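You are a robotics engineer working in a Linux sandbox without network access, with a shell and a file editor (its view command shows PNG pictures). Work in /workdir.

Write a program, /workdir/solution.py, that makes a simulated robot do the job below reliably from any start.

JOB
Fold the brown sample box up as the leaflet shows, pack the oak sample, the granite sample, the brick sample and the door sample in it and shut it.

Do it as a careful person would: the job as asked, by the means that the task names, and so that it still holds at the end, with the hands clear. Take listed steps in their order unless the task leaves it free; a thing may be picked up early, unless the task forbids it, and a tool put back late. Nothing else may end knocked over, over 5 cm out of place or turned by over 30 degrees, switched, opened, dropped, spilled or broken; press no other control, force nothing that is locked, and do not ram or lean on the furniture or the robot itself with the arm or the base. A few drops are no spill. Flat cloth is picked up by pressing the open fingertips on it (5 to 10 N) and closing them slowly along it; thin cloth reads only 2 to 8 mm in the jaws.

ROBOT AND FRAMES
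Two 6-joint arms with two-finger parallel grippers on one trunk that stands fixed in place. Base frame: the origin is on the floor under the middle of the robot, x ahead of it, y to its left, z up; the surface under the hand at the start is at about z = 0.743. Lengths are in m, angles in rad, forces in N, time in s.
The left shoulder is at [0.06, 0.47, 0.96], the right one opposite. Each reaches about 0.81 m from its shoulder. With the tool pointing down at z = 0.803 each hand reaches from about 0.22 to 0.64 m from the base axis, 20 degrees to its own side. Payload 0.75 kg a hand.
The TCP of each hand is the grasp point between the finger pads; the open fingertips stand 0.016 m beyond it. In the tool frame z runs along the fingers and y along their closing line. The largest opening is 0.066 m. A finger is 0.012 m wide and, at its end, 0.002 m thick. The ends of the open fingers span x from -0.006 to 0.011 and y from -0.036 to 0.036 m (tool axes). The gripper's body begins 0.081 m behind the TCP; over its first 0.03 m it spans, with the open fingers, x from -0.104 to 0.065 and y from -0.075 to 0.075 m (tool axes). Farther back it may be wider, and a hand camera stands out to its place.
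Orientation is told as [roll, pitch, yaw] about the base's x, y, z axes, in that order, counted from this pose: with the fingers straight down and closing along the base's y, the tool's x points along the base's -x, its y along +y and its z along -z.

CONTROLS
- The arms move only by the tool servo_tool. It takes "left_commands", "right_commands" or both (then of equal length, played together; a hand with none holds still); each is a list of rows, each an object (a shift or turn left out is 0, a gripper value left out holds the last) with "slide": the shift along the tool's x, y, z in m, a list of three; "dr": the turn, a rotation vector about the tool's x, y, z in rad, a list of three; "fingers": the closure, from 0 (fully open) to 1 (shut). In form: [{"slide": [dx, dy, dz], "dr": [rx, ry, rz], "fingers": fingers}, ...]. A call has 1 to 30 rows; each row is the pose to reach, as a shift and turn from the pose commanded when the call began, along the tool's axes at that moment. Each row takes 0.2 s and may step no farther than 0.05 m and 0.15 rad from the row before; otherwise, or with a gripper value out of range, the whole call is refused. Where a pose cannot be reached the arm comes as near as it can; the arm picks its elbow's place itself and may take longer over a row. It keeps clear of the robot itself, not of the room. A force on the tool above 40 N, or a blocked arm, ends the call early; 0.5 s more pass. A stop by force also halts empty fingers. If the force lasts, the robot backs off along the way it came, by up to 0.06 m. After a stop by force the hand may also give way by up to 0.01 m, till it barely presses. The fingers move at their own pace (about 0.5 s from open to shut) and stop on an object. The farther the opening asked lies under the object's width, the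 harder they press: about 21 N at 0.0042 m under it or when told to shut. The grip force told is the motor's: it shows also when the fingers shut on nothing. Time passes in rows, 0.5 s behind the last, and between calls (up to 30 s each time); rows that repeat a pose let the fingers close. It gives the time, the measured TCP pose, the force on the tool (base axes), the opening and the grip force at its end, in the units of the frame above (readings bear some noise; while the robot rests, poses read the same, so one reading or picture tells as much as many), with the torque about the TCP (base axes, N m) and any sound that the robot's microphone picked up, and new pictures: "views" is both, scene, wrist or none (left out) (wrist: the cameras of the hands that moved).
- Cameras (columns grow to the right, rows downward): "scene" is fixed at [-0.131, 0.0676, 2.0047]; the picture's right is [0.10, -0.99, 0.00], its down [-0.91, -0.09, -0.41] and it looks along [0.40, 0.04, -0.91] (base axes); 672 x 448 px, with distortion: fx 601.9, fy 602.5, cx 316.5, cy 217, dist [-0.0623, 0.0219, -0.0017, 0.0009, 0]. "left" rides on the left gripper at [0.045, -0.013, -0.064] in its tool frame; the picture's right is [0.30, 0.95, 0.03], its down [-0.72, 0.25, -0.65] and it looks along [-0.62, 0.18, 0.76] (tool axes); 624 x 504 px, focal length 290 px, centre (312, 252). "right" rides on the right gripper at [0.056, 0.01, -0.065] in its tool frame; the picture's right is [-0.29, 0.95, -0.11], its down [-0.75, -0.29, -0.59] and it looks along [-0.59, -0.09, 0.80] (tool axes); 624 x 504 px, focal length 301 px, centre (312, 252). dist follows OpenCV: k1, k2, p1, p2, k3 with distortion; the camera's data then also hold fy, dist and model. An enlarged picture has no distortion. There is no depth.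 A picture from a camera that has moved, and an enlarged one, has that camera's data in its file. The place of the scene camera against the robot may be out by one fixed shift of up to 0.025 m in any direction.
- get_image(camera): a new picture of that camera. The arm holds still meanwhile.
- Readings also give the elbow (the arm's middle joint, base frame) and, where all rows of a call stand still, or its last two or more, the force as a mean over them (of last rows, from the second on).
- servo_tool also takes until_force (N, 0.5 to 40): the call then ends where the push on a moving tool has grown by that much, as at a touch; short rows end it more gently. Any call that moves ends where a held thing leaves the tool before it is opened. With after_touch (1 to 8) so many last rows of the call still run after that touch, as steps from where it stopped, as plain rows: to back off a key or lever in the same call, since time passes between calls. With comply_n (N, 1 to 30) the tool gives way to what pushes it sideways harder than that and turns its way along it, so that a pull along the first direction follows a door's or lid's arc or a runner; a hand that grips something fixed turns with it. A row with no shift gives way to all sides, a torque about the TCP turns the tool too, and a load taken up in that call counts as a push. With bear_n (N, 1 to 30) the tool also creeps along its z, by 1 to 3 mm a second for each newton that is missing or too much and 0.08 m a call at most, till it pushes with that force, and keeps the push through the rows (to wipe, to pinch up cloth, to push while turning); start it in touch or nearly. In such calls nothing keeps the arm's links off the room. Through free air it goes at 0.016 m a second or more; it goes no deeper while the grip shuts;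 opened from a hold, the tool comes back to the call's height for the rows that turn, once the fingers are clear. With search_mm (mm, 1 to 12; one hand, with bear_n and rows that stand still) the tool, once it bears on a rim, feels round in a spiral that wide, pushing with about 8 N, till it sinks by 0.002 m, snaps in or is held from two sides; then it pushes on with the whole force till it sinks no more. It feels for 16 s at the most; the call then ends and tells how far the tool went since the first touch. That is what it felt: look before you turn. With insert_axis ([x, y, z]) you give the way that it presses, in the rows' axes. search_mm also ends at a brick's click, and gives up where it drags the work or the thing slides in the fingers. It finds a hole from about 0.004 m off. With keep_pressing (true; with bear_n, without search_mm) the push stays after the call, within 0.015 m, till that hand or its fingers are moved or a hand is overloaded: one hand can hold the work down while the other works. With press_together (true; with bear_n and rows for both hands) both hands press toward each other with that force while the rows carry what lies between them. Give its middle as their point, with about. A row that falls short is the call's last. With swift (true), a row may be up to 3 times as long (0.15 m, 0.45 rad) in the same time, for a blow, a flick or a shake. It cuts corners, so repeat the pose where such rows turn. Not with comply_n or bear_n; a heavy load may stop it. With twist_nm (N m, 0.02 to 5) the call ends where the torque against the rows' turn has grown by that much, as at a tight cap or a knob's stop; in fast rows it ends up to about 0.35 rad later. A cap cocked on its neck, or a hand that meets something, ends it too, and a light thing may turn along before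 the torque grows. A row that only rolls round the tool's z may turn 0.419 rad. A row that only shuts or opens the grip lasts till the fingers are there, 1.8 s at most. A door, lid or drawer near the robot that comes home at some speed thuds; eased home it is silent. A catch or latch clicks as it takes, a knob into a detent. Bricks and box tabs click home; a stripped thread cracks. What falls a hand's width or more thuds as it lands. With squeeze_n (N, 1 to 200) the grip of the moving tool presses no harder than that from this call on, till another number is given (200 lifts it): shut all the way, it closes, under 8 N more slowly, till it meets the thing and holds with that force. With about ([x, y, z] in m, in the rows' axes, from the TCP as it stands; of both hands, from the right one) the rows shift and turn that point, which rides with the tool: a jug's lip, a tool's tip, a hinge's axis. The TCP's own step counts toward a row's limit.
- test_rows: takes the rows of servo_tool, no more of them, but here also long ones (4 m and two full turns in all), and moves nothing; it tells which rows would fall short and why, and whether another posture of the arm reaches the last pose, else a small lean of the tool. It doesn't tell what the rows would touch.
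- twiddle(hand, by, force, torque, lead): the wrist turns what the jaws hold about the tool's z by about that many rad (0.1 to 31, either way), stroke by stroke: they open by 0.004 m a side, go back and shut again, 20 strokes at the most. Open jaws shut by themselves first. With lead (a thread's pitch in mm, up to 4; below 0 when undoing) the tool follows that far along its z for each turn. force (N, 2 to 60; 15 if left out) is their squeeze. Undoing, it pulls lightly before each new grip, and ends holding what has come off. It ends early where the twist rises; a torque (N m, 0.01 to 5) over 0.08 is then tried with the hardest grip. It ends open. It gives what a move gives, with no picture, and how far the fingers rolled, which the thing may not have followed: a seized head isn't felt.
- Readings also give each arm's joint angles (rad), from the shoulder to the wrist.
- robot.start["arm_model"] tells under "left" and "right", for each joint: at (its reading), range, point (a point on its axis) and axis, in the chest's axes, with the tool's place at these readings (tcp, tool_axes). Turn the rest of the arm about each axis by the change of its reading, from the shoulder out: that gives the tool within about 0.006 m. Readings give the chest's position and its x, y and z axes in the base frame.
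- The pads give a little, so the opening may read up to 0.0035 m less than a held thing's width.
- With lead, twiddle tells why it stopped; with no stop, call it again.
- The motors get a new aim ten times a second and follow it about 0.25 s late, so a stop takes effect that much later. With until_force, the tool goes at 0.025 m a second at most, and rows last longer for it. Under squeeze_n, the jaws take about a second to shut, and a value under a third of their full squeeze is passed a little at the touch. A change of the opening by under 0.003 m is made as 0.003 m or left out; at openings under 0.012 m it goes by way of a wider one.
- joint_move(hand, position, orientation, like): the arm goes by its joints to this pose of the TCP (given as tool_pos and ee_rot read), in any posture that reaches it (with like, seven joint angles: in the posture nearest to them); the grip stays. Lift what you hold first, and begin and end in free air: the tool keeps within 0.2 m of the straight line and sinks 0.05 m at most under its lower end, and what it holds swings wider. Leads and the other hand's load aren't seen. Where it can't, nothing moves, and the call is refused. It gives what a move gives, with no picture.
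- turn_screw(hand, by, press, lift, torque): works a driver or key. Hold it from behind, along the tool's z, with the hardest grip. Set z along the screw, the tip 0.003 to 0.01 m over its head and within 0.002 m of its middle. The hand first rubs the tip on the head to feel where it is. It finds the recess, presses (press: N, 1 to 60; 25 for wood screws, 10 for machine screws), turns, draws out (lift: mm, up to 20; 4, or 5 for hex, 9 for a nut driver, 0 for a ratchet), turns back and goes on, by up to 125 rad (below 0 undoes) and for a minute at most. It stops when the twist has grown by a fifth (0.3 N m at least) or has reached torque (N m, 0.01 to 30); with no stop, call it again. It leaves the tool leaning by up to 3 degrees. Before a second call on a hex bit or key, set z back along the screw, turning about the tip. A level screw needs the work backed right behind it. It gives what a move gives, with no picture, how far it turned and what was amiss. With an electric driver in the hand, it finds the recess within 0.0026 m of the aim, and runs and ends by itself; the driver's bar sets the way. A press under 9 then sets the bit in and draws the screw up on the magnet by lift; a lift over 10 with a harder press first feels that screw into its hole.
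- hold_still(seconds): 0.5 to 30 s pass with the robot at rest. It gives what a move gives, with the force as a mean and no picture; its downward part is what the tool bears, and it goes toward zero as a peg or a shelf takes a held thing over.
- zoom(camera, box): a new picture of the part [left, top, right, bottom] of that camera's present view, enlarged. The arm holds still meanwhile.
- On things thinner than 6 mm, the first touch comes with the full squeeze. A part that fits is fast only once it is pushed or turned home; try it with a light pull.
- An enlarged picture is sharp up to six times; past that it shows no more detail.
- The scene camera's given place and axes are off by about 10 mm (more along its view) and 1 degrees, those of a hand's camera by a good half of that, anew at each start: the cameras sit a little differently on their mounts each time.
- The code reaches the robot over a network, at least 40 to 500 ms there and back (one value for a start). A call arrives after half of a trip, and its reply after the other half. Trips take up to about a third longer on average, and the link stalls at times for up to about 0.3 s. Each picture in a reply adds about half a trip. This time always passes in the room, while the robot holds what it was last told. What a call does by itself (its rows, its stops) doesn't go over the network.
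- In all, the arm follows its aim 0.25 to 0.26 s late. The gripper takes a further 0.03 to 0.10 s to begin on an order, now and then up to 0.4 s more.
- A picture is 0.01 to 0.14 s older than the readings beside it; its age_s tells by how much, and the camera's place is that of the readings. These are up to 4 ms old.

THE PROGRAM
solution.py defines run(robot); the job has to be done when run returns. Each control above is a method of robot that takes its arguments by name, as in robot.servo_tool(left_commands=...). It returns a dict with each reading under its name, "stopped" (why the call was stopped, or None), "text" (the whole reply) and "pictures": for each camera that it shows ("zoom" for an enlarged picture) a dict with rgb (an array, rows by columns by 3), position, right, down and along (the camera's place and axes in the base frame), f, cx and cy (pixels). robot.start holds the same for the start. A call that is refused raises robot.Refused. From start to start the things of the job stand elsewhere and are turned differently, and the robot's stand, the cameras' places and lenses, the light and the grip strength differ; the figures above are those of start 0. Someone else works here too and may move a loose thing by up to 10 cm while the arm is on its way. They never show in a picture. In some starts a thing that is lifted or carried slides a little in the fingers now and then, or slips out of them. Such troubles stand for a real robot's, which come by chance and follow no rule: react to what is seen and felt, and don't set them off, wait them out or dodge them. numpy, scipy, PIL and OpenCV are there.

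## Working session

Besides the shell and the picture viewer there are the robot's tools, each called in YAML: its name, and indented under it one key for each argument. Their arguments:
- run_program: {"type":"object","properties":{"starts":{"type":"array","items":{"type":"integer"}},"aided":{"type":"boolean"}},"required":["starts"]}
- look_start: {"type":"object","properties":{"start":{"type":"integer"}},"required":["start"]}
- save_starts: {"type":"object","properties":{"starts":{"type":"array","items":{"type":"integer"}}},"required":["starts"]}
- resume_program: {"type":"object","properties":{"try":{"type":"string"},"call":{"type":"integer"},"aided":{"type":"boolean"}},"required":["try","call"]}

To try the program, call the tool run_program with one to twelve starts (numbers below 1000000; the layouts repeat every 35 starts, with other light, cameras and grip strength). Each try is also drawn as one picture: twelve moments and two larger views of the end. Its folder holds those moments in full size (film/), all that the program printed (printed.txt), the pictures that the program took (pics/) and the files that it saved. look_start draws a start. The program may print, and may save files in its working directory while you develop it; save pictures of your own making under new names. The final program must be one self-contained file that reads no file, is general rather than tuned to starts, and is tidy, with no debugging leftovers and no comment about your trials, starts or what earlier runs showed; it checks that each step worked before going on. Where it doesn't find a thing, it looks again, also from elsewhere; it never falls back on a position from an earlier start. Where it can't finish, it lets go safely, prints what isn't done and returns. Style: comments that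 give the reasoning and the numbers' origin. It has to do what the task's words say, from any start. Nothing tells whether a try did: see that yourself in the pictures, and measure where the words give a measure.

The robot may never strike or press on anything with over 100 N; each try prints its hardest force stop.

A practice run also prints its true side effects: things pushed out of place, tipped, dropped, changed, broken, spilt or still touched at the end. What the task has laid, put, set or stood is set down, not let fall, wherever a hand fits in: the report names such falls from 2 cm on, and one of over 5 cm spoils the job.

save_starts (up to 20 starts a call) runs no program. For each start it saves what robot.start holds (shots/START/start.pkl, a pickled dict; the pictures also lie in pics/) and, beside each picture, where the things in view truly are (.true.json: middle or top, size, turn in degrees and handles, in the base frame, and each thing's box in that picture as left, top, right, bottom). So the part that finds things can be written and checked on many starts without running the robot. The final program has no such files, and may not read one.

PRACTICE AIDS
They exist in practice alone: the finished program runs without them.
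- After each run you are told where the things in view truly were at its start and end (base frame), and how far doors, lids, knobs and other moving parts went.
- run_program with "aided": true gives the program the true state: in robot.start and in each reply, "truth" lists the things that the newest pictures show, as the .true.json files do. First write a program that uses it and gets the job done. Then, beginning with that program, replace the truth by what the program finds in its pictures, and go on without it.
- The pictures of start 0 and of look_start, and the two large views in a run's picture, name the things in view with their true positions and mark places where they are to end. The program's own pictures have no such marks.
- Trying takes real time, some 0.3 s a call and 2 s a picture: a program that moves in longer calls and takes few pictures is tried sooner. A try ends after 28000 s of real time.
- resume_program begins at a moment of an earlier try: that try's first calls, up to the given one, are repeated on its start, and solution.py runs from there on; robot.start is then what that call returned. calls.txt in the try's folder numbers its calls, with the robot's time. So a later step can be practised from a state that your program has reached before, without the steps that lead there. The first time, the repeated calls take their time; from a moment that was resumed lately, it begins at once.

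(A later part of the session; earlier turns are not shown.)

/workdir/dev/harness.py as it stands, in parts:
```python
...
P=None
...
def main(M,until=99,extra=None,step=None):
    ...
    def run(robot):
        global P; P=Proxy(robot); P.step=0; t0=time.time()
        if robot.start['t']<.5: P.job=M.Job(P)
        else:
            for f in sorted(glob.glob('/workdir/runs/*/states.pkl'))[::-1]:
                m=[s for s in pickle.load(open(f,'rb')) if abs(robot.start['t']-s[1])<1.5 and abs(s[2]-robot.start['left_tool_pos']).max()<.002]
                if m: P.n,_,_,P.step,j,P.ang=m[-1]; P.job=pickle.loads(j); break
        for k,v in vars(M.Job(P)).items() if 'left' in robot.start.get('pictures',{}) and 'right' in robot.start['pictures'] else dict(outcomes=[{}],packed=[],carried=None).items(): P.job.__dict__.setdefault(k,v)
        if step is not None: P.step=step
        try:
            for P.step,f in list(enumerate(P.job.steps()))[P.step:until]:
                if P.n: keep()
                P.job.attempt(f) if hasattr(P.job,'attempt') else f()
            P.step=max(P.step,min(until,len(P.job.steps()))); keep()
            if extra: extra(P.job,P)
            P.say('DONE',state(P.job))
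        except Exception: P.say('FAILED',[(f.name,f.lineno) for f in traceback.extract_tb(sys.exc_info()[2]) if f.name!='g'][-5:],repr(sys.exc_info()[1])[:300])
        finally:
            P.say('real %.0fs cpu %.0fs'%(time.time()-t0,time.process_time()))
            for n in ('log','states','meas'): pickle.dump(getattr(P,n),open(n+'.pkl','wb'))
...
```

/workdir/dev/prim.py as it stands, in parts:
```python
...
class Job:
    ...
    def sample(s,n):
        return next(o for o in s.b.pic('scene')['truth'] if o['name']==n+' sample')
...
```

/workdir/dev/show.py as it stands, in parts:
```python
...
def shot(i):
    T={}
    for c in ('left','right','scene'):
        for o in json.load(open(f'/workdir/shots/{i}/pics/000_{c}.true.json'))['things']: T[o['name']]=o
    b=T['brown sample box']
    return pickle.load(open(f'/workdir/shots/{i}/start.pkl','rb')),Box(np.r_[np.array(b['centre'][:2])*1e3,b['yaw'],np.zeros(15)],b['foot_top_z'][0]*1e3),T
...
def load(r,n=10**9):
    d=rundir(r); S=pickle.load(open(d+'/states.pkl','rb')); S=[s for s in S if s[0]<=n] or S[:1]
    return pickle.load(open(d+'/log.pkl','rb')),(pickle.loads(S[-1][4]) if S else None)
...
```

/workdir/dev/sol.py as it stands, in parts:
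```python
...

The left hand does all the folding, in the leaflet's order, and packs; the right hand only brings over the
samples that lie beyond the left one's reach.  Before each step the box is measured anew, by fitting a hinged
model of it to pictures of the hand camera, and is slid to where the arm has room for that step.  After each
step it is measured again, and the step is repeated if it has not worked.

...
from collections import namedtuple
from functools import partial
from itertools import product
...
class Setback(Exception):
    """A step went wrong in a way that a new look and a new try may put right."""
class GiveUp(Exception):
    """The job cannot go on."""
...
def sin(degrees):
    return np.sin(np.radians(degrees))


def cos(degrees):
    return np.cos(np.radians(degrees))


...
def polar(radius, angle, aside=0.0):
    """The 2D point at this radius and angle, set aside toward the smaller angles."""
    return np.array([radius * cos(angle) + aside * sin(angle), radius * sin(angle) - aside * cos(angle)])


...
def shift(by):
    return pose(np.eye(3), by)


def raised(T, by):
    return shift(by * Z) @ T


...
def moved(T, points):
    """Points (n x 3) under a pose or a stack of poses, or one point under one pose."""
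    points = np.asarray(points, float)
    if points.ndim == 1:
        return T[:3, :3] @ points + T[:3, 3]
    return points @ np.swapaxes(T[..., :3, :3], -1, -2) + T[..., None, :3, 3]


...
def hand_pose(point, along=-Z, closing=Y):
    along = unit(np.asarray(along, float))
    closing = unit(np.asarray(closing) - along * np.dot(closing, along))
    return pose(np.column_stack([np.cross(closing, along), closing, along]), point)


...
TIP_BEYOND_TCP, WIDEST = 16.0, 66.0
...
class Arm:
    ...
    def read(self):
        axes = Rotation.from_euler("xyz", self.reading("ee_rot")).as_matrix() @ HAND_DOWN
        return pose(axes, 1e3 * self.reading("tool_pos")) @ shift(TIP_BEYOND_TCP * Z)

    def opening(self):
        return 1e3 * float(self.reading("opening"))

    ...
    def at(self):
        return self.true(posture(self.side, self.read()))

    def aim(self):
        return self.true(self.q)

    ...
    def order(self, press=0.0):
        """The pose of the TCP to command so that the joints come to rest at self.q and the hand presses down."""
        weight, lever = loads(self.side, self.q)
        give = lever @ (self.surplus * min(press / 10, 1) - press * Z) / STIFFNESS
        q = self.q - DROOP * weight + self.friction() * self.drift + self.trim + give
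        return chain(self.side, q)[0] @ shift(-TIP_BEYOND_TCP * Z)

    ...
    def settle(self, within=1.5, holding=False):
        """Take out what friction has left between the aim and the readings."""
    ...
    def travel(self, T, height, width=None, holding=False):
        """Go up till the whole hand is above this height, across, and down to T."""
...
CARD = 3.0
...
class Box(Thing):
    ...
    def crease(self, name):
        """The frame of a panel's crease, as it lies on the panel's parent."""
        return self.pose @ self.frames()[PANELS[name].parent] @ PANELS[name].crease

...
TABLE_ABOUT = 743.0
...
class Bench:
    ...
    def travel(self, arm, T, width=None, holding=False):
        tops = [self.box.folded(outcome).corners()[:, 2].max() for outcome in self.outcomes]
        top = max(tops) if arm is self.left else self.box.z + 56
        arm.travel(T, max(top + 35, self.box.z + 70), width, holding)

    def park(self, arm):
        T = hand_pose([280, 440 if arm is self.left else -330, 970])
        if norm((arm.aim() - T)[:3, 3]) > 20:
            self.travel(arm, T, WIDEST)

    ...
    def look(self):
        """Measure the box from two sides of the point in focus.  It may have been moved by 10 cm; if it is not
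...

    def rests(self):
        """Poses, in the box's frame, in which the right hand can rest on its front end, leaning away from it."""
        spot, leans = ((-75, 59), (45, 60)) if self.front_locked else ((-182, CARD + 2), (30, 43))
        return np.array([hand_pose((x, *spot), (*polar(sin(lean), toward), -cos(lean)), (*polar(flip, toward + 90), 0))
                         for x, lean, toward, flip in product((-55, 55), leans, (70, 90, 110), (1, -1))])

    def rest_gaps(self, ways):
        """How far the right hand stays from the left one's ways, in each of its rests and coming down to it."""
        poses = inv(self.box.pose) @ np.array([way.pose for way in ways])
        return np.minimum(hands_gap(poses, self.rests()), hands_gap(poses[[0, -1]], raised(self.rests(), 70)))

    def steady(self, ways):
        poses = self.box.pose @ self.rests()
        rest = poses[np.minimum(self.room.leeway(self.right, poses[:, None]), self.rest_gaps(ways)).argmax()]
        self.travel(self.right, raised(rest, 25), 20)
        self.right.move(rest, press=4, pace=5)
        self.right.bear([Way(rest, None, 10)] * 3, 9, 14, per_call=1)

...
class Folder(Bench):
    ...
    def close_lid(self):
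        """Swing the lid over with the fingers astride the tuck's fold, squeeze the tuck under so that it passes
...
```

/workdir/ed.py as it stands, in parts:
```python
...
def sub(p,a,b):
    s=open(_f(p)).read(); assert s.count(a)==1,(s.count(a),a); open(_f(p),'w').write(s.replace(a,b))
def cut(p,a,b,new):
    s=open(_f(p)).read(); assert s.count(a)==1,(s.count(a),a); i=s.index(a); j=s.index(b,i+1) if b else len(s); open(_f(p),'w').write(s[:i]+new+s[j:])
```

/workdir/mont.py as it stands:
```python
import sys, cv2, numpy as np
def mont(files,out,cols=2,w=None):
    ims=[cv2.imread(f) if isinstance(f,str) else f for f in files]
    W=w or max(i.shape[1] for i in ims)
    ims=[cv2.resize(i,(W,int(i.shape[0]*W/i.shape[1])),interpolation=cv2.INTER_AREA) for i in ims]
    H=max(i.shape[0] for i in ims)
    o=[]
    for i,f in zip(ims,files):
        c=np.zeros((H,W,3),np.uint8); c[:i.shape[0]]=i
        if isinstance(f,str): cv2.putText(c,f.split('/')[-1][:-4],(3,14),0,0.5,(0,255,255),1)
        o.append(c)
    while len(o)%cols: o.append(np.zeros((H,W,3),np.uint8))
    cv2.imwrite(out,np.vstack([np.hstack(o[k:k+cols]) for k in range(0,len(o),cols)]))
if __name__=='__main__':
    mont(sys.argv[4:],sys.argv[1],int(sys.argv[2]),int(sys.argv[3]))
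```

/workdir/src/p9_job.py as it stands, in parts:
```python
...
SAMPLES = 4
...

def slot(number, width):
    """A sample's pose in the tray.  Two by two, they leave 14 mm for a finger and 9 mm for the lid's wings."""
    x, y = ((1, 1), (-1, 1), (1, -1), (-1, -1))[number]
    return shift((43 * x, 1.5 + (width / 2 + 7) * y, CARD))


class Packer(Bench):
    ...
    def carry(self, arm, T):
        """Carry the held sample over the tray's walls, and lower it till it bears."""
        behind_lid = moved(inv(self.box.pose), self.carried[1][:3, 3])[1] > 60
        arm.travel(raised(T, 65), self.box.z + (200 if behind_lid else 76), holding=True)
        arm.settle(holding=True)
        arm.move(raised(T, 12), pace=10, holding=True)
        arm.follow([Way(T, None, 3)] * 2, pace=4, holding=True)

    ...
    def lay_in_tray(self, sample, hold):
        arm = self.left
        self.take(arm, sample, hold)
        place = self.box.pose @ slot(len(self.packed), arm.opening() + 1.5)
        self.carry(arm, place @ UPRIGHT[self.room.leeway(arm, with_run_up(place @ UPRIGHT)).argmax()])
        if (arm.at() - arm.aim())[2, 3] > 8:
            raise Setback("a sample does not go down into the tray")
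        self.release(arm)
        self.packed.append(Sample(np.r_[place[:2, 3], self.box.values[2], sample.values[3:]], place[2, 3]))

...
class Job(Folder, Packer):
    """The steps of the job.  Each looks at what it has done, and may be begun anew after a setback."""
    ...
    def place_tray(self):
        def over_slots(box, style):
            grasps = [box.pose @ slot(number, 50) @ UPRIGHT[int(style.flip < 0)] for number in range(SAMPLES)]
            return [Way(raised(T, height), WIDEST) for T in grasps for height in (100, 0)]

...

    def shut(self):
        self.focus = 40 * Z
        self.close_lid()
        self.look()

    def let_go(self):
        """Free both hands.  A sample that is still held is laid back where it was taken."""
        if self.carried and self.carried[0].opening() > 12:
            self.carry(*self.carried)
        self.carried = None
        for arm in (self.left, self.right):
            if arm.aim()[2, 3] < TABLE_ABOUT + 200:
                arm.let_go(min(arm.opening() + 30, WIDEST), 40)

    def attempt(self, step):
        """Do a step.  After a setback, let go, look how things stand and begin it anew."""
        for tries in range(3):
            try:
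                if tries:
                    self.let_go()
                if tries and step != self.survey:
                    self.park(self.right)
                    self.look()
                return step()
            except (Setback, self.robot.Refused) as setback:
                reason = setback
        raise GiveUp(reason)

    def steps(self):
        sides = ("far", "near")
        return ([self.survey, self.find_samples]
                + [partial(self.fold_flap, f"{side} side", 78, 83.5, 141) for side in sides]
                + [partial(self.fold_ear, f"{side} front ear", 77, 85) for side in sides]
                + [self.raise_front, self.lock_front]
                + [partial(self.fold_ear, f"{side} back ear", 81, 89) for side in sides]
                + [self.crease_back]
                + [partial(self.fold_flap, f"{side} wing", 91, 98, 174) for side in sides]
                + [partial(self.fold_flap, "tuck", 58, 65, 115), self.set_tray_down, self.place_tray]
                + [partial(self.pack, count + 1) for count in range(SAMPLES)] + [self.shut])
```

```bash
cd /workdir && sed -n 58,140p src/p5_finding.py; sed -n 1,14p src/p6_room.py; cat dev/l.py; ./py dev/l.py 073_start11 918 977 "back wall" bw,l,lf,lbe
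```

```text
    def agreement(other, name):
        return (match(views, other, other.values[None, :3], 2.5)[0]
                + sum(contrast(view, other.part(name)) for view in views))

    def fitted(other, reaches):
        # Any folded crease may have given a little, but a new angle is taken only if it shows to 1 degree.
        fit = refine(views, other, np.r_[5, 5, 2, 6 * (other.values[3:] > 3)], (1, 0.003), reaches)
        unclear = np.diag(inv(fit.information))[3:len(other.values)] > 1
        fit.thing.values[3:][unclear] = other.values[3:][unclear]
        return fit

    box = search(views, box, reach, swing, 7 + reach / 40, 2 + swing / 30)
    for near in (len(unsure) > 1, True):
        box = fitted(search(views, box, 15, 4, 2.5, 0.8), (20, 10, 4)).thing
        for name in unsure:
            angles = np.maximum(box[name] + np.arange(-8, 8.1), 0) if near else np.arange(0, 130, 3)
            box = max((box.folded({name: angle}) for angle in angles), key=lambda other: agreement(other, name))
    return fitted(box, (4, 3))


def in_place(view, box):
    """The share of the box's outline in sight that is within 7 mm of where it should be."""
    outline = Outline(view, box, 4)
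    inside, outside = (view.value(view.evidence, moved(box.pose, outline.points(box) + d * outline.outward))
                       for d in (-7, 7))
    return (np.sum((inside > 0) & (outside < 0)) + 5) / (np.count_nonzero(inside * outside) + 5)


def find_leaflet(views, colours, blank):
    """The leaflet is where its white margins, its four dark brown drawings and the table before it agree best
    with the pictures.  Its points are given as (up the sheet, to the left)."""
    white = np.r_[grid([7], range(-195, 196, 30)), grid(range(30, 291, 37), (-199, 199)),
                  grid((20, 50, 85, 182), (-180, -60, 92))]
    brown = np.concatenate([at + grid((-12, 12), (-20, 20)) for at in ((58, 148), (52, 24), (50, -124), (215, 148))])
    sheet = np.r_[white, brown] @ [unit(np.array([LEAFLET_BACK, 0, LEAFLET_UP])), Y]
    points = np.r_[sheet, grid([-9], range(-195, 196, 30), [0])]
    pattern = np.where(np.arange(len(points)) < len(white), 1.0, -1.0)
    # Paper is redder than the table and bluer than the card: 1.5 and 3 times as bright as the card in these.
    whiteness = [np.clip(np.log((view.rgb / card / (1, 1, 1.8)).min(-1)) / 0.3, -1, 1) * view.clear
                 for view, (card, _) in zip(views, colours)]

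    def agreement(places):
        at = moved(lying(places, blank.z), points)
        return sum(view.value(image, at) @ (pattern - pattern.mean()) for view, image in zip(views, whiteness))

    places = grid(range(380, 850, 15), range(-100, 600, 15), range(-45, 46, 5))
    for step in (6, 2, 0):
        score = np.concatenate([agreement(part) for part in np.array_split(places, 10)])
        places = places[score.argmax()] + step * grid(range(-3, 4), range(-3, 4), np.arange(-3, 4) / 3)
    return Leaflet(places[0], blank.z), score.max() / len(points)


def fit_sample(views, at, z):
    """Fit a sample that lies within about 15 mm of a point."""
    tries = [search(views, Sample([*at, yaw, *Sample.USUAL], z), 16, 0, 4, 1) for yaw in range(0, 180, 15)]
    best = max(tries, key=lambda sample: match(views, sample, sample.values[None, :3], 4)[0])
    return refine(views, best, (8, 8, 8, 6, 4, 0.3), (1.5, 0.002), reaches=(10, 6, 4))


def is_sample(fit):
    """The samples' sizes differ by up to a fifth from the usual ones."""
    return fit.points >= 25 and fit.share > 0.55 and abs(fit.thing.values[3:5] / Sample.USUAL[:2] - 1).max() < 0.22


def sample_spots(views, z, xs, ys):
    """Points of the grid xs by ys where something of a sample's size has table all round it, the best first."""
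    spots = grid(xs, ys, [z + 10])[:, None]
    inside, ring = (np.array([(*polar(radius, a), 0) for a in range(0, 360, 30)]) for radius in (15, 58))
    score, seen = 0, 0.5
    for view in views:
        score += np.minimum(view.value(view.evidence, spots + inside).mean(1),
                            0.3 - view.value(view.evidence, spots + ring).mean(1))
        seen += view.value(view.clear, spots + inside).mean(1)
    score, found = score / seen, []
    while score.max() > 0.45 and len(found) < 8:
        found.append((spots[score.argmax(), 0, :2], score.max()))
        score[norm(spots[:, 0, :2] - found[-1][0], axis=1) < 45] = 0
    return found
# ---------------------------------------------------------------------------------------------------- planning

# Joint ranges to plan in: short of the stops, of a stretched elbow and of a straight wrist, which flips.
EASY_LOW, EASY_HIGH = np.array([-2.9, -1.7, -1.05, -2.4, 0.2, -2.9]), np.array([2.9, 1.15, 1.47, 2.4, 2.1, 2.9])
# A step can be done with the hand leaning along the crease, and with either finger outermost.
Style = namedtuple("Style", "lean flip")


def across(crease, style, point, direction, offset=0.0, along=0.0):
    """The pose of a hand that closes across a crease.  Seen along the crease, the hand stands in this direction
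    from its fingertips, and the point lies offset from the middle between them, toward the smaller angles."""
    back, out = np.array([cos(direction), 0, sin(direction)]), np.array([sin(direction), 0, -cos(direction)])
    return crease @ hand_pose(np.array([point[0], along, point[1]]) - offset * out,
                              -back * cos(style.lean) - Y * sin(style.lean), style.flip * out)
"""l.py RUN a b crease: fingertips in a crease's frame"""
from show import *
a0,a1=int(sys.argv[2]),int(sys.argv[3]); L,J=load(sys.argv[1],a0); a=J.left; name=sys.argv[4]; H=J.box.crease(name); keys=sys.argv[5].split(',') if len(sys.argv)>5 else [harness.SHORT[name]]
for e,nx in zip(L,L[1:]+L[-1:]):
    if a0<=e['n']<=a1 and e['call']=='servo_tool':
        a.reply=e; T=inv(H)@a.at(); A=inv(H)@e['at']; f=np.sign(np.cross(T[:3,1],-T[:3,2])@-Y); o=a.opening()/2*f
        tr=(nx if nx['call'] in('get_image','zoom') else e).get('truth') or []
        ang={''.join(w[0] for w in o_['name'].split()[3:]):o_['now'] for o_ in tr if 'now' in o_}; B=[o_ for o_ in tr if o_['name']=='brown sample box']
        print(e['n'],'in %.0f,%.1f out %.0f,%.1f a%.0f'%(*moved(T,[0,-o,0])[::2],*moved(T,[0,o,0])[::2],heading(-T[:3:2,2])),'e%.0f,%.0f'%tuple((T-A)[:3:2,3]),'F%.0f,%.0f,%.0f'%tuple(H[:3,:3].T@e['left_ft_force']),'o%.1f g%.0f'%(a.opening(),e['left_grasp_force']),*['%.0f'%ang[k] for k in keys if k in ang],*['B%.0f,%.0f,%.0f t%s'%(*moved(inv(H),np.array(b['centre'])*1e3),b.get('tilt')) for b in B])
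918 in 129,180.3 out 193,163.2 a75 e1,2 F0,-2,2 o66.1 g0 35 -1 60 84 B-88,-0,-0 t0
920 in 129,180.3 out 193,163.2 a75 e1,2 F-1,-1,1 o66.1 g0 35 -1 60 84 B-88,-0,-0 t0
921 in 129,180.2 out 193,163.1 a75 e1,2 F-0,-0,2 o66.1 g0 35 -1 60 84 B-88,-0,-0 t0
922 in 129,180.2 out 193,163.1 a75 e1,2 F0,-0,3 o66.1 g0 35 -1 60 84 B-88,-0,-0 t0
923 in 129,180.2 out 193,163.1 a75 e1,2 F0,-1,3 o66.1 g0 35 -1 60 84 B-87,-0,-0 t0
924 in 129,180.2 out 193,163.1 a75 e1,2 F1,-1,2 o66.1 g0 35 -1 60 84 B-87,-0,-0 t0
925 in 129,180.2 out 193,163.1 a75 e1,2 F1,-0,2 o66.1 g0 35 -1 60 84 B-87,-0,-0 t0
926 in 129,180.2 out 193,163.1 a75 e1,2 F0,-0,3 o66.1 g0 35 -1 60 84 B-87,-1,-0 t0
927 in 110,107.2 out 174,90.3 a75 e0,1 F0,-1,3 o66.1 g0 35 -1 60 84 B-87,-1,-0 t0
928 in 25,156.7 out 89,170.5 a102 e-1,-0 F2,3,-0 o66.1 g0 65 2 60 88 B-87,-1,-0 t0
929 in -49,154.8 out 7,190.9 a123 e0,-1 F5,3,-1 o66.1 g0 87 6 60 89 B-87,-1,-0 t0
930 in -114,135.9 out -60,174.0 a125 e2,-2 F7,4,-0 o66.1 g0 28 60 90 B-87,-1,-0 t0
931 in -160,126.9 out -98,151.4 a112 e1,0 F-6,-6,-0 o66.1 g0 90 46 60 90 B-87,-1,-0 t0
932 in -183,128.9 out -117,127.3 a89 e1,-0 F-5,-5,-0 o66.1 g0 90 59 60 90 B-87,-1,-0 t0
933 in -166,118.0 out -106,118.5 a90 e-0,0 F-0,-1,2 o60.0 g0 60 60 90 B-87,-1,-0 t0
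934 in -156,103.0 out -107,115.8 a105 e-2,2 F4,5,2 o51.0 g0 64 74 90 B-87,-1,-0 t0
935 in -145,93.2 out -112,112.1 a119 e-4,2 F3,4,1 o38.6 g1 70 92 89 B-87,-1,-0 t0
936 in -146,77.4 out -116,103.9 a132 e-1,15 F6,5,17 o39.7 g9 71 101 89 B-87,-1,-0 t0
937 in -147,75.5 out -116,103.5 a133 e-1,16 F0,2,18 o41.2 g9 87 71 100 B-87,-1,-0 t0
938 in -204,125.7 out -148,160.5 a122 e-8,15 F9,4,0 o66.1 g0 85 71 92 89 B-87,-1,-0 t0
939 in -205,125.9 out -149,160.6 a122 e-10,15 F9,4,1 o66.1 g0 43 61 87 B-88,-1,-0 t0
940 in -205,125.9 out -149,160.6 a122 e-10,15 F9,5,1 o66.1 g0 43 37 61 87 B-88,-1,-0 t0
941 in -205,125.9 out -149,160.6 a122 e-10,15 F8,4,1 o66.1 g0 43 37 61 87 B-88,-1,-0 t0
942 in -73,246.7 out -9,230.5 a73 e1,39 F-1,-0,2 o66.1 g0 43 37 61 87 B-88,-1,-0 t0
943 in -73,208.4 out -9,192.3 a74 e1,1 F-0,-1,2 o66.1 g0 43 37 61 B-88,-1,-0 t0
945 in -130,216.1 out -64,219.7 a93 e0,0 F-1,-1,1 o66.1 g0 43 37 61 87 B-88,-1,-0 t0
947 in -4,208.3 out 57,232.9 a112 e1,-1 F-0,-1,2 o66.1 g0 43 37 61 87 B-88,-1,-0 t0
949 in -4,208.3 out 57,232.9 a112 e1,-1 F-1,-0,1 o66.1 g0 43 37 61 87 B-88,-1,-0 t0
950 in -4,208.3 out 57,232.9 a112 e1,-1 F1,-1,2 o66.1 g0 43 37 61 87 B-88,-1,-0 t0
951 in -4,208.3 out 57,232.9 a112 e1,-1 F0,-1,3 o66.1 g0 43 37 61 87 B-88,-1,-0 t0
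952 in -4,208.3 out 57,232.9 a112 e1,-1 F-0,-0,2 o66.1 g0 43 37 61 87 B-88,-1,-0 t0
953 in -4,208.3 out 57,232.9 a112 e1,-1 F0,-1,2 o66.1 g0 43 37 61 87 B-88,-1,-0 t0
954 in -4,208.3 out 57,232.9 a112 e1,-1 F-1,-1,2 o66.1 g0 43 37 61 87 B-88,-1,-0 t0
955 in -4,208.3 out 57,232.9 a112 e1,-1 F-0,-0,2 o66.1 g0 43 37 61 87 B-88,-1,-0 t0
956 in 23,141.1 out 84,165.9 a112 e0,1 F0,-1,2 o66.1 g0 43 37 61 87 B-87,-1,-0 t0
957 in -46,154.5 out 9,191.1 a124 e-0,-1 F3,4,-0 o66.1 g0 57 43 61 87 B-87,-1,-0 t0
958 in -113,135.2 out -58,173.1 a125 e2,-2 F6,5,-1 o66.1 g0 70 53 61 88 B-87,-1,-0 t0
959 in -156,130.2 out -95,154.7 a112 e3,4 F-5,-4,3 o66.1 g0 80 56 61 105 B-87,-1,-0 t0
960 in -181,127.8 out -115,126.5 a89 e1,-1 F-5,-4,-0 o66.1 g0 85 65 61 89 B-87,-2,-0 t0
961 in -163,116.7 out -103,117.6 a91 e2,-1 F0,0,2 o60.0 g0 85 65 61 89 B-87,-2,-0 t0
962 in -154,101.9 out -104,115.0 a105 e-1,1 F4,4,1 o51.3 g1 85 68 74 89 B-87,-1,-0 t0
963 in -143,92.8 out -108,112.2 a119 e-3,2 F4,4,1 o40.0 g1 85 70 97 89 B-87,-1,-0 t0
964 in -146,63.7 out -118,88.2 a131 e-3,-0 F4,3,2 o37.1 g1 86 79 103 90 B-87,-1,-0 t0
965 in -145,61.1 out -118,86.1 a132 e-2,0 F4,4,2 o37.1 g1 86 80 106 90 B-87,-1,-0 t0
966 in -158,61.8 out -115,81.8 a115 e1,-0 F-5,-3,2 o47.0 g1 87 81 98 90 B-87,-1,-0 t0
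967 in -158,61.5 out -116,81.3 a115 e0,-1 F-6,-4,-0 o46.7 g1 87 81 93 90 B-87,-1,-0 t0
968 in -158,61.5 out -116,81.3 a115 e0,-1 F-5,-3,-1 o46.7 g1 87 81 93 90 B-87,-1,-0 t0
969 in -166,56.2 out -115,70.7 a106 e2,-4 F-6,-5,-0 o52.8 g0 87 86 92 90 B-87,-1,-0 t0
970 in -173,46.9 out -118,56.8 a100 e2,-7 F2,2,3 o55.7 g0 88 92 88 90 B-87,-1,-0 t0
971 in -177,40.1 out -118,50.9 a100 e3,-4 F4,3,19 o59.7 g3 90 93 87 90 B-87,-1,-0 t0
973 in -179,101.7 out -121,112.1 a100 e1,-2 F0,1,-3 o58.9 g0 88 95 85 90 B-88,-2,-0 t0
974 in -72,207.4 out -8,191.3 a73 e0,-0 F-0,-1,2 o65.8 g0 88 95 85 90 B-88,-2,-0 t0
976 in -129,215.6 out -63,218.8 a93 e1,-0 F-1,-1,2 o65.8 g0 88 95 85 90 B-88,-2,-0 t0
```

```bash
cd /workdir && cat > tmp/a.py <<'E'
from show import *
L,J=load('073_start11',918); H=J.box.crease('back wall'); a=J.right
for e in L:
    if e['call']=='servo_tool' and (921<=e['n']<=939 or 950<=e['n']<=967):
        a.reply=e; T=inv(H)@a.at(); o=a.opening()/2
        print(e['n'],moved(T,[0,-o,0]),moved(T,[0,o,0]),T[:3,2],H[:3,:3].T@e['right_ft_force'])
E
./py tmp/a.py; ls runs/073_start11 runs/073_start11/film runs/073_start11/pics; cat dev/show.py
```

```text
921 [-245.7   80.3  131.2] [-237.8   98.4  135.8] [ 0.8 -0.2 -0.6] [-2.   3.5  0.8]
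922 [-155.6   41.3   86.8] [-148.6   60.4   86.8] [ 0.8 -0.3 -0.5] [-4.7  3.1  2.5]
923 [-153.7   41.6   60.4] [-146.7   60.7   60.4] [ 0.8 -0.3 -0.5] [-5.1  5.8  9.1]
924 [-153.5   41.5   60.2] [-146.5   60.6   60.2] [ 0.8 -0.3 -0.5] [-4.6  3.9 13.6]
925 [-153.4   41.5   60.2] [-146.5   60.2   60.2] [ 0.8 -0.3 -0.5] [-6.5  6.2 15.8]
926 [-153.2   41.4   60.1] [-146.3   60.2   60.1] [ 0.8 -0.3 -0.5] [-3.3  4.2 12. ]
927 [-153.2   41.3   60.1] [-146.4   60.1   60.1] [ 0.8 -0.3 -0.5] [-2.   3.1 12.8]
928 [-153.2   41.2   60.2] [-146.4   60.    60.2] [ 0.8 -0.3 -0.5] [-1.1  3.  14.1]
929 [-153.2   41.2   60.2] [-146.4   60.    60.2] [ 0.8 -0.3 -0.5] [-2.2  2.6 13.7]
930 [-153.2   41.2   60.2] [-146.4   60.    60.2] [ 0.8 -0.3 -0.5] [-1.8  2.6 13.2]
931 [-153.2   41.2   60.2] [-146.4   60.    60.2] [ 0.8 -0.3 -0.5] [-1.4  3.9 12.3]
932 [-153.3   41.    60.2] [-146.4   60.1   60.2] [ 0.8 -0.3 -0.5] [-1.4  2.8 12.8]
933 [-153.3   41.    60.2] [-146.4   60.1   60.2] [ 0.8 -0.3 -0.5] [-1.3  2.6 12. ]
934 [-153.3   41.    60.2] [-146.4   60.1   60.2] [ 0.8 -0.3 -0.5] [-1.9  3.7 11.1]
935 [-153.3   41.    60.2] [-146.4   60.1   60.2] [ 0.8 -0.3 -0.5] [-1.6  2.4 11.6]
936 [-153.7   40.8   60. ] [-146.9   59.6   59.8] [ 0.8 -0.3 -0.5] [-0.9  2.7  8.9]
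937 [-153.7   40.7   59.9] [-146.9   59.5   59.6] [ 0.8 -0.3 -0.5] [-3.   2.7 10.5]
938 [-153.7   40.6   60. ] [-146.7   59.7   59.9] [ 0.8 -0.3 -0.5] [-2.8  3.1 13.9]
939 [-192.9   37.6   81.2] [-175.5   84.7   81.5] [ 0.8 -0.3 -0.5] [ 4.4 -4.  -4.2]
950 [-246.7   81.1  133.7] [-239.1   99.   138.1] [ 0.8 -0.2 -0.6] [-2.3  2.6  1.4]
951 [-153.2   38.2   89.3] [-146.4   57.    89.4] [ 0.8 -0.3 -0.5] [-3.5  4.1  2. ]
952 [-153.7   38.    60.6] [-146.9   56.8   60.6] [ 0.8 -0.3 -0.5] [-3.7  2.8  7.8]
953 [-154.6   36.2   60.4] [-147.8   55.    60.3] [ 0.8 -0.3 -0.5] [-3.3  2.6 13.1]
954 [-154.7   36.2   60.4] [-147.9   55.    60.3] [ 0.8 -0.3 -0.5] [-3.3  2.1 13.3]
955 [-154.7   36.2   60.4] [-147.9   55.    60.3] [ 0.8 -0.3 -0.5] [-4.1  2.6 13.6]
956 [-154.7   36.1   60.4] [-147.9   54.9   60.3] [ 0.8 -0.3 -0.5] [-3.   2.4 12.8]
957 [-154.7   36.1   60.4] [-147.8   54.9   60.3] [ 0.8 -0.3 -0.5] [-3.   2.  13.3]
958 [-154.7   36.    60.4] [-147.9   54.8   60.3] [ 0.8 -0.3 -0.5] [-3.3  1.6 13.6]
959 [-154.7   35.8   60.4] [-147.9   54.6   60.3] [ 0.8 -0.3 -0.5] [-2.9  1.8 13.8]
960 [-154.7   35.8   60.4] [-147.9   54.6   60.3] [ 0.8 -0.3 -0.5] [-3.   1.1 13.7]
961 [-154.7   35.8   60.4] [-147.9   54.6   60.3] [ 0.8 -0.3 -0.5] [-3.2  1.4 14.7]
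962 [-154.7   35.8   60.4] [-147.9   54.6   60.3] [ 0.8 -0.3 -0.5] [-2.7  2.6 13.3]
963 [-154.7   35.8   60.4] [-147.9   54.6   60.3] [ 0.8 -0.3 -0.5] [-2.9  1.8 13. ]
964 [-154.7   35.8   60.4] [-147.9   54.6   60.3] [ 0.8 -0.3 -0.5] [-2.5  2.7 13.5]
965 [-154.7   35.8   60.4] [-147.9   54.6   60.3] [ 0.8 -0.3 -0.5] [-2.   1.4 13. ]
966 [-155.    36.1   60.1] [-148.2   54.9   60. ] [ 0.8 -0.3 -0.5] [-4.5  2.7 12.4]
967 [-516.1  186.8  190.6] [-458.5  206.5  214.8] [ 0.4 -0.  -0.9] [ 2.  -3.8 -0.1]
runs/073_start11:
calls.txt
film
film.png
log.pkl
log.txt
meas.pkl
pics
printed.txt
solution.py
states.pkl

runs/073_start11/film:
00_1827s.png
01_1925s.png
02_1925s.png
03_2028s.png
04_2140s.png
05_2140s.png
06_2255s.png
07_2255s.png
08_2376s.png
09_2508s.png
10_2508s.png
11_2582s.png

runs/073_start11/pics:
1018_left.json
1018_left.png
1020_left.json
1020_left.png
1022_left.json
1022_left.png
1050_left.json
1050_left.png
1052_left.json
1052_left.png
977_left.json
977_left.png
980_left.json
980_left.png
989_left.json
989_left.png
991_left.json
991_left.png
993_left.json
993_left.png
import sys; sys.path[:0]=['/workdir/dev','/workdir']
from sol import *; import pickle, json, glob, time
from mont import mont
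np.set_printoptions(precision=1,suppress=True,linewidth=220)
def draw(view,*things,ev=False):
    im=np.clip(view.rgb[...,::-1]*1.3,0,255).astype(np.uint8).copy()
    if ev: im=np.dstack([(127+127*view.evidence).astype(np.uint8)]*3)
    im[view.clear==0]=im[view.clear==0]//2+np.uint8([40,0,40])
    for t,col in zip(things,[(0,255,0),(0,0,255),(255,255,0),(0,255,255)]*9):
        for u in view.pixels(moved(t.pose,Outline(view,t,4).points(t))):
            if abs(u).max()<5000: cv2.circle(im,(int(round(u[0]*8)),int(round(u[1]*8))),10,col,-1,cv2.LINE_AA,3)
    return im
def shot(i):
    T={}
    for c in ('left','right','scene'):
        for o in json.load(open(f'/workdir/shots/{i}/pics/000_{c}.true.json'))['things']: T[o['name']]=o
    b=T['brown sample box']
    return pickle.load(open(f'/workdir/shots/{i}/start.pkl','rb')),Box(np.r_[np.array(b['centre'][:2])*1e3,b['yaw'],np.zeros(15)],b['foot_top_z'][0]*1e3),T
def samples_of(T,z): return [Sample([*np.array(o['centre'][:2])*1e3,o['yaw'],*np.array(o['size'])*1e3],z) for n,o in T.items() if n.endswith('sample') and 'goal' not in n]
import harness
def rundir(r): return sorted(glob.glob('/workdir/runs/%s'%r) or glob.glob('/workdir/runs/%s*'%r))[0]
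def load(r,n=10**9):
    d=rundir(r); S=pickle.load(open(d+'/states.pkl','rb')); S=[s for s in S if s[0]<=n] or S[:1]
    return pickle.load(open(d+'/log.pkl','rb')),(pickle.loads(S[-1][4]) if S else None)
def pics(r,L):
    """log number -> (camera, picture)"""
    d=rundir(r); J={}
    for f in sorted(glob.glob(d+'/pics/*.png')):
        if '/000_' not in f: J.setdefault(f.split('_')[-1][:-4],[]).append(f)
    out={}
    for c,fs in J.items():
        fs.sort(key=lambda f:int(f.split('/')[-1].split('_')[0])); es=[e for e in L if c in e['pictures']]
        for e,f in zip(es[::-1],fs[::-1]) if len(fs)>=len(es) else zip(es,fs): out[e['n']]=(c,e['pictures'][c],f)
    return out
def view_at(L,J,PP,n):
    c,p,f=PP[n]; p=dict(p,rgb=cv2.imread(f)[...,::-1]); a=getattr(J,c); a.reply=[e for e in L if e['n']<=n and 'left_opening' in e][-1]; return hand_view(a,p)
```

```bash
cd /workdir && cat > tmp/a.py <<'E'
from show import *
import collections
D=collections.defaultdict(list)
for i in range(20):
    s,b,T=shot(i)
    for n,o in T.items():
        if n.endswith('sample') and 'goal' not in n: D[n].append(np.array(o['size'])*1e3)
for n,v in D.items(): print(n,len(v),np.min(v,0),np.max(v,0))
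print([ (n,o) for n,o in T.items() if 'goal' in n][:2])
L,J=load('072_start11')
print([p.values for p in J.packed])
for o in [e for e in L if e.get('truth')][-1]['truth']:
    if o['name'].endswith('sample') and 'goal' not in o['name']: print(o['name'],moved(inv(J.box.pose),np.array(o['centre'])*1e3),o['yaw']-J.box.values[2],o['size'])
    if o['name']=='brown sample box': print(moved(inv(J.box.pose),np.array(o['centre'])*1e3))
E
./py tmp/a.py
```

```text
oak sample 20 [65. 42. 20.] [76. 49. 24.]
granite sample 20 [60. 42. 19.] [70. 49. 22.]
brick sample 20 [60. 39. 19.] [69. 45. 21.]
door sample 20 [65. 44. 17.] [74. 51. 19.]
[]
[array([470.2, 283.5,  24.1,  62.8,  41.2,  20.5]), array([391.6, 250.2,  24.6,  61.4,  44.5,  20.5]), array([493.6, 232.9,  24.5,  69.7,  46. ,  20.5]), array([417.1, 194.5,  24.5,  71. ,  45.8,  20.5])]
[ 0.2 -8.9  1.3]
oak sample [ 40.2 -34.5  13.3] -180.21612832906888 [0.072, 0.046, 0.022]
granite sample [-42.   26.6  13.3] -180.21612832906888 [0.062, 0.043, 0.021]
brick sample [40.  23.7 12.3] -0.21612832906889068 [0.064, 0.041, 0.02]
door sample [-45.3 -34.5  11.3] -1.2161283290688907 [0.068, 0.047, 0.018]
```

```bash
cd /workdir && cat ed.py && cat > tmp/e.py <<'E'
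from ed import *
cut(7,'    def rests(self):','    def rest_gaps','''    def rests(self):
        """Poses, in the box's frame, in which the right hand can rest on its front end, leaning away from it.  On
        the standing front wall that is at a corner, where the tuck does not come down."""
        (x, y, z), leans = ((90, -74, 59), (45, 60)) if self.front_locked else ((55, -182, CARD + 2), (30, 43))
        return np.array([hand_pose((side * x, y, z), (*polar(sin(lean), toward), -cos(lean)),
                                   (*polar(flip, toward + 90), 0))
                         for side, lean, toward, flip in product((-1, 1), leans, (70, 90, 110), (1, -1))])

''')
sub(7,'''        self.travel(self.right, raised(rest, 25), 20)
''','''        self.travel(self.right, raised(rest, 25), 8 if self.front_locked else 20)
        self.right.settle(2)
''')
sub(9,'''def slot(number, width):
    """A sample's pose in the tray.  Two by two, they leave 14 mm for a finger and 9 mm for the lid's wings."""''',
'''def slot(number, length, width):
    """A sample's pose in the tray: two by two, 14 mm apart for a finger and 7 mm end to end, which keeps them
    from the side walls, where the lid's wings come down."""''')
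sub(9,'shift((43 * x,','shift(((length / 2 + 3.5) * x,')
sub(9,'slot(len(self.packed), arm.opening() + 1.5)','slot(len(self.packed), sample.values[3], arm.opening() + 1.5)')
sub(9,'slot(number, 50)','slot(number, 75, 50)')
s=open('src/p9_job.py').read(); s=s[:s.index('    def shut(self):')]+'''    def shut(self):
        def gaping():
            return self.box["back wall"] + self.box["lid"] < 177  # The lid's front then stands 8 mm high.

        self.focus = 40 * Z
        if gaping():
            self.close_lid()
            self.look()
        if gaping():
            raise Setback("the lid does not stay shut")

    def let_go(self):
        """Free both hands.  A sample that is still held is laid back where it was taken."""
        carried, self.carried = self.carried, None
        if carried and carried[0].opening() > 12:
            with suppress(Setback):
                self.carry(*carried)
        for arm in (self.left, self.right):
            if arm.aim()[2, 3] < TABLE_ABOUT + 200:
                with suppress(Setback):
                    arm.let_go(min(arm.opening() + 30, WIDEST), 40)

    def withdraw(self):
        self.park(self.right)
        self.park(self.left)

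    def attempt(self, step):
        """Do a step.  After a setback, let go, look how things stand and begin it anew.  A fit to a picture that
        shows nothing of use ends in a ValueError, which counts as a setback too."""
        for tries in range(5):
            try:
                if tries:
                    self.let_go()
                if tries and step != self.survey:
                    self.park(self.right)
                    self.look()
                return step()
            except (Setback, ValueError, self.robot.Refused) as setback:
                reason = setback
        raise GiveUp(reason)

    def steps(self):
        """The steps in the leaflet's order.  The angles are those at which a crease is folded enough for the next
        step, at which it is meant to rest and, for flaps, to which it can be bent at most."""
        sides = ("far", "near")
        yield "find the box", self.survey
        yield "find the samples", self.find_samples
        for name in (f"{side} side" for side in sides):
            yield f"fold the {name}", partial(self.fold_flap, name, 78, 83.5, 141)
        for name in (f"{side} front ear" for side in sides):
            yield f"fold the {name}", partial(self.fold_ear, name, 77, 85)
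        yield "raise the front wall", self.raise_front
        yield "lock the inner wall", self.lock_front
        for name in (f"{side} back ear" for side in sides):
            yield f"fold the {name}", partial(self.fold_ear, name, 81, 89)
        yield "fold the back wall", self.crease_back
        for name in (f"{side} wing" for side in sides):
            yield f"fold the {name}", partial(self.fold_flap, name, 90, 95, 174)
        yield "fold the tuck", partial(self.fold_flap, "tuck", 58, 65, 115)
        yield "set the tray down", self.set_tray_down
        yield "put the tray within reach", self.place_tray
        for count in range(1, SAMPLES + 1):
            yield f"pack sample {count} of {SAMPLES}", partial(self.pack, count)
        yield "shut the lid", self.shut
        yield "take the hands away", self.withdraw


def run(robot):
    job = Job(robot)
    to_do = dict(job.steps())
    try:
        for name, step in job.steps():
            job.attempt(step)
            del to_do[name]
        print("The box is folded, packed and shut.")
    except GiveUp as reason:
        with suppress(robot.Refused):
            job.let_go()
        print(f"Gave up, because {reason}.  Not done: {', '.join(to_do)}.")
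'''
open('src/p9_job.py','w').write(s)
sub(1,'from functools import partial','from contextlib import suppress\nfrom functools import partial')
sub(1,'''The left hand does all the folding, in the leaflet's order, and packs; the right hand only brings over the
samples that lie beyond the left one's reach.  Before each step the box is measured anew, by fitting a hinged
model of it to pictures of the hand camera, and is slid to where the arm has room for that step.  After each
step it is measured again, and the step is repeated if it has not worked.''','''The left hand does all the folding, in the leaflet's order, and packs; the right hand steadies the box and brings
over the samples that lie beyond the left one's reach.  Before each step the box is measured anew, by fitting a
hinged model of it to pictures of the hand camera, and is slid to where the arm has room for that step.  After
each step it is measured again, and the step is repeated if it has not worked.''')
sub('dev/harness.py','for P.step,f in list(enumerate(P.job.steps()))','for P.step,(_,f) in list(enumerate(P.job.steps()))')
sub('dev/harness.py','len(P.job.steps())','len(list(P.job.steps()))')
E
PYTHONPATH=. python3 tmp/e.py && ./py -c "import sol" && cat solution.py
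```

```text
"""sub(file, old, new): exact, unique replacement; cut(file, start, end, new): replace from start up to end."""
import glob
def _f(p): return glob.glob(f'/workdir/src/p{p}*.py')[0] if isinstance(p,int) else p
def sub(p,a,b):
    s=open(_f(p)).read(); assert s.count(a)==1,(s.count(a),a); open(_f(p),'w').write(s.replace(a,b))
def cut(p,a,b,new):
    s=open(_f(p)).read(); assert s.count(a)==1,(s.count(a),a); i=s.index(a); j=s.index(b,i+1) if b else len(s); open(_f(p),'w').write(s[:i]+new+s[j:])
import sys; sys.path.insert(0,'/workdir/dev')
import sol, harness
run=harness.main(sol)
```

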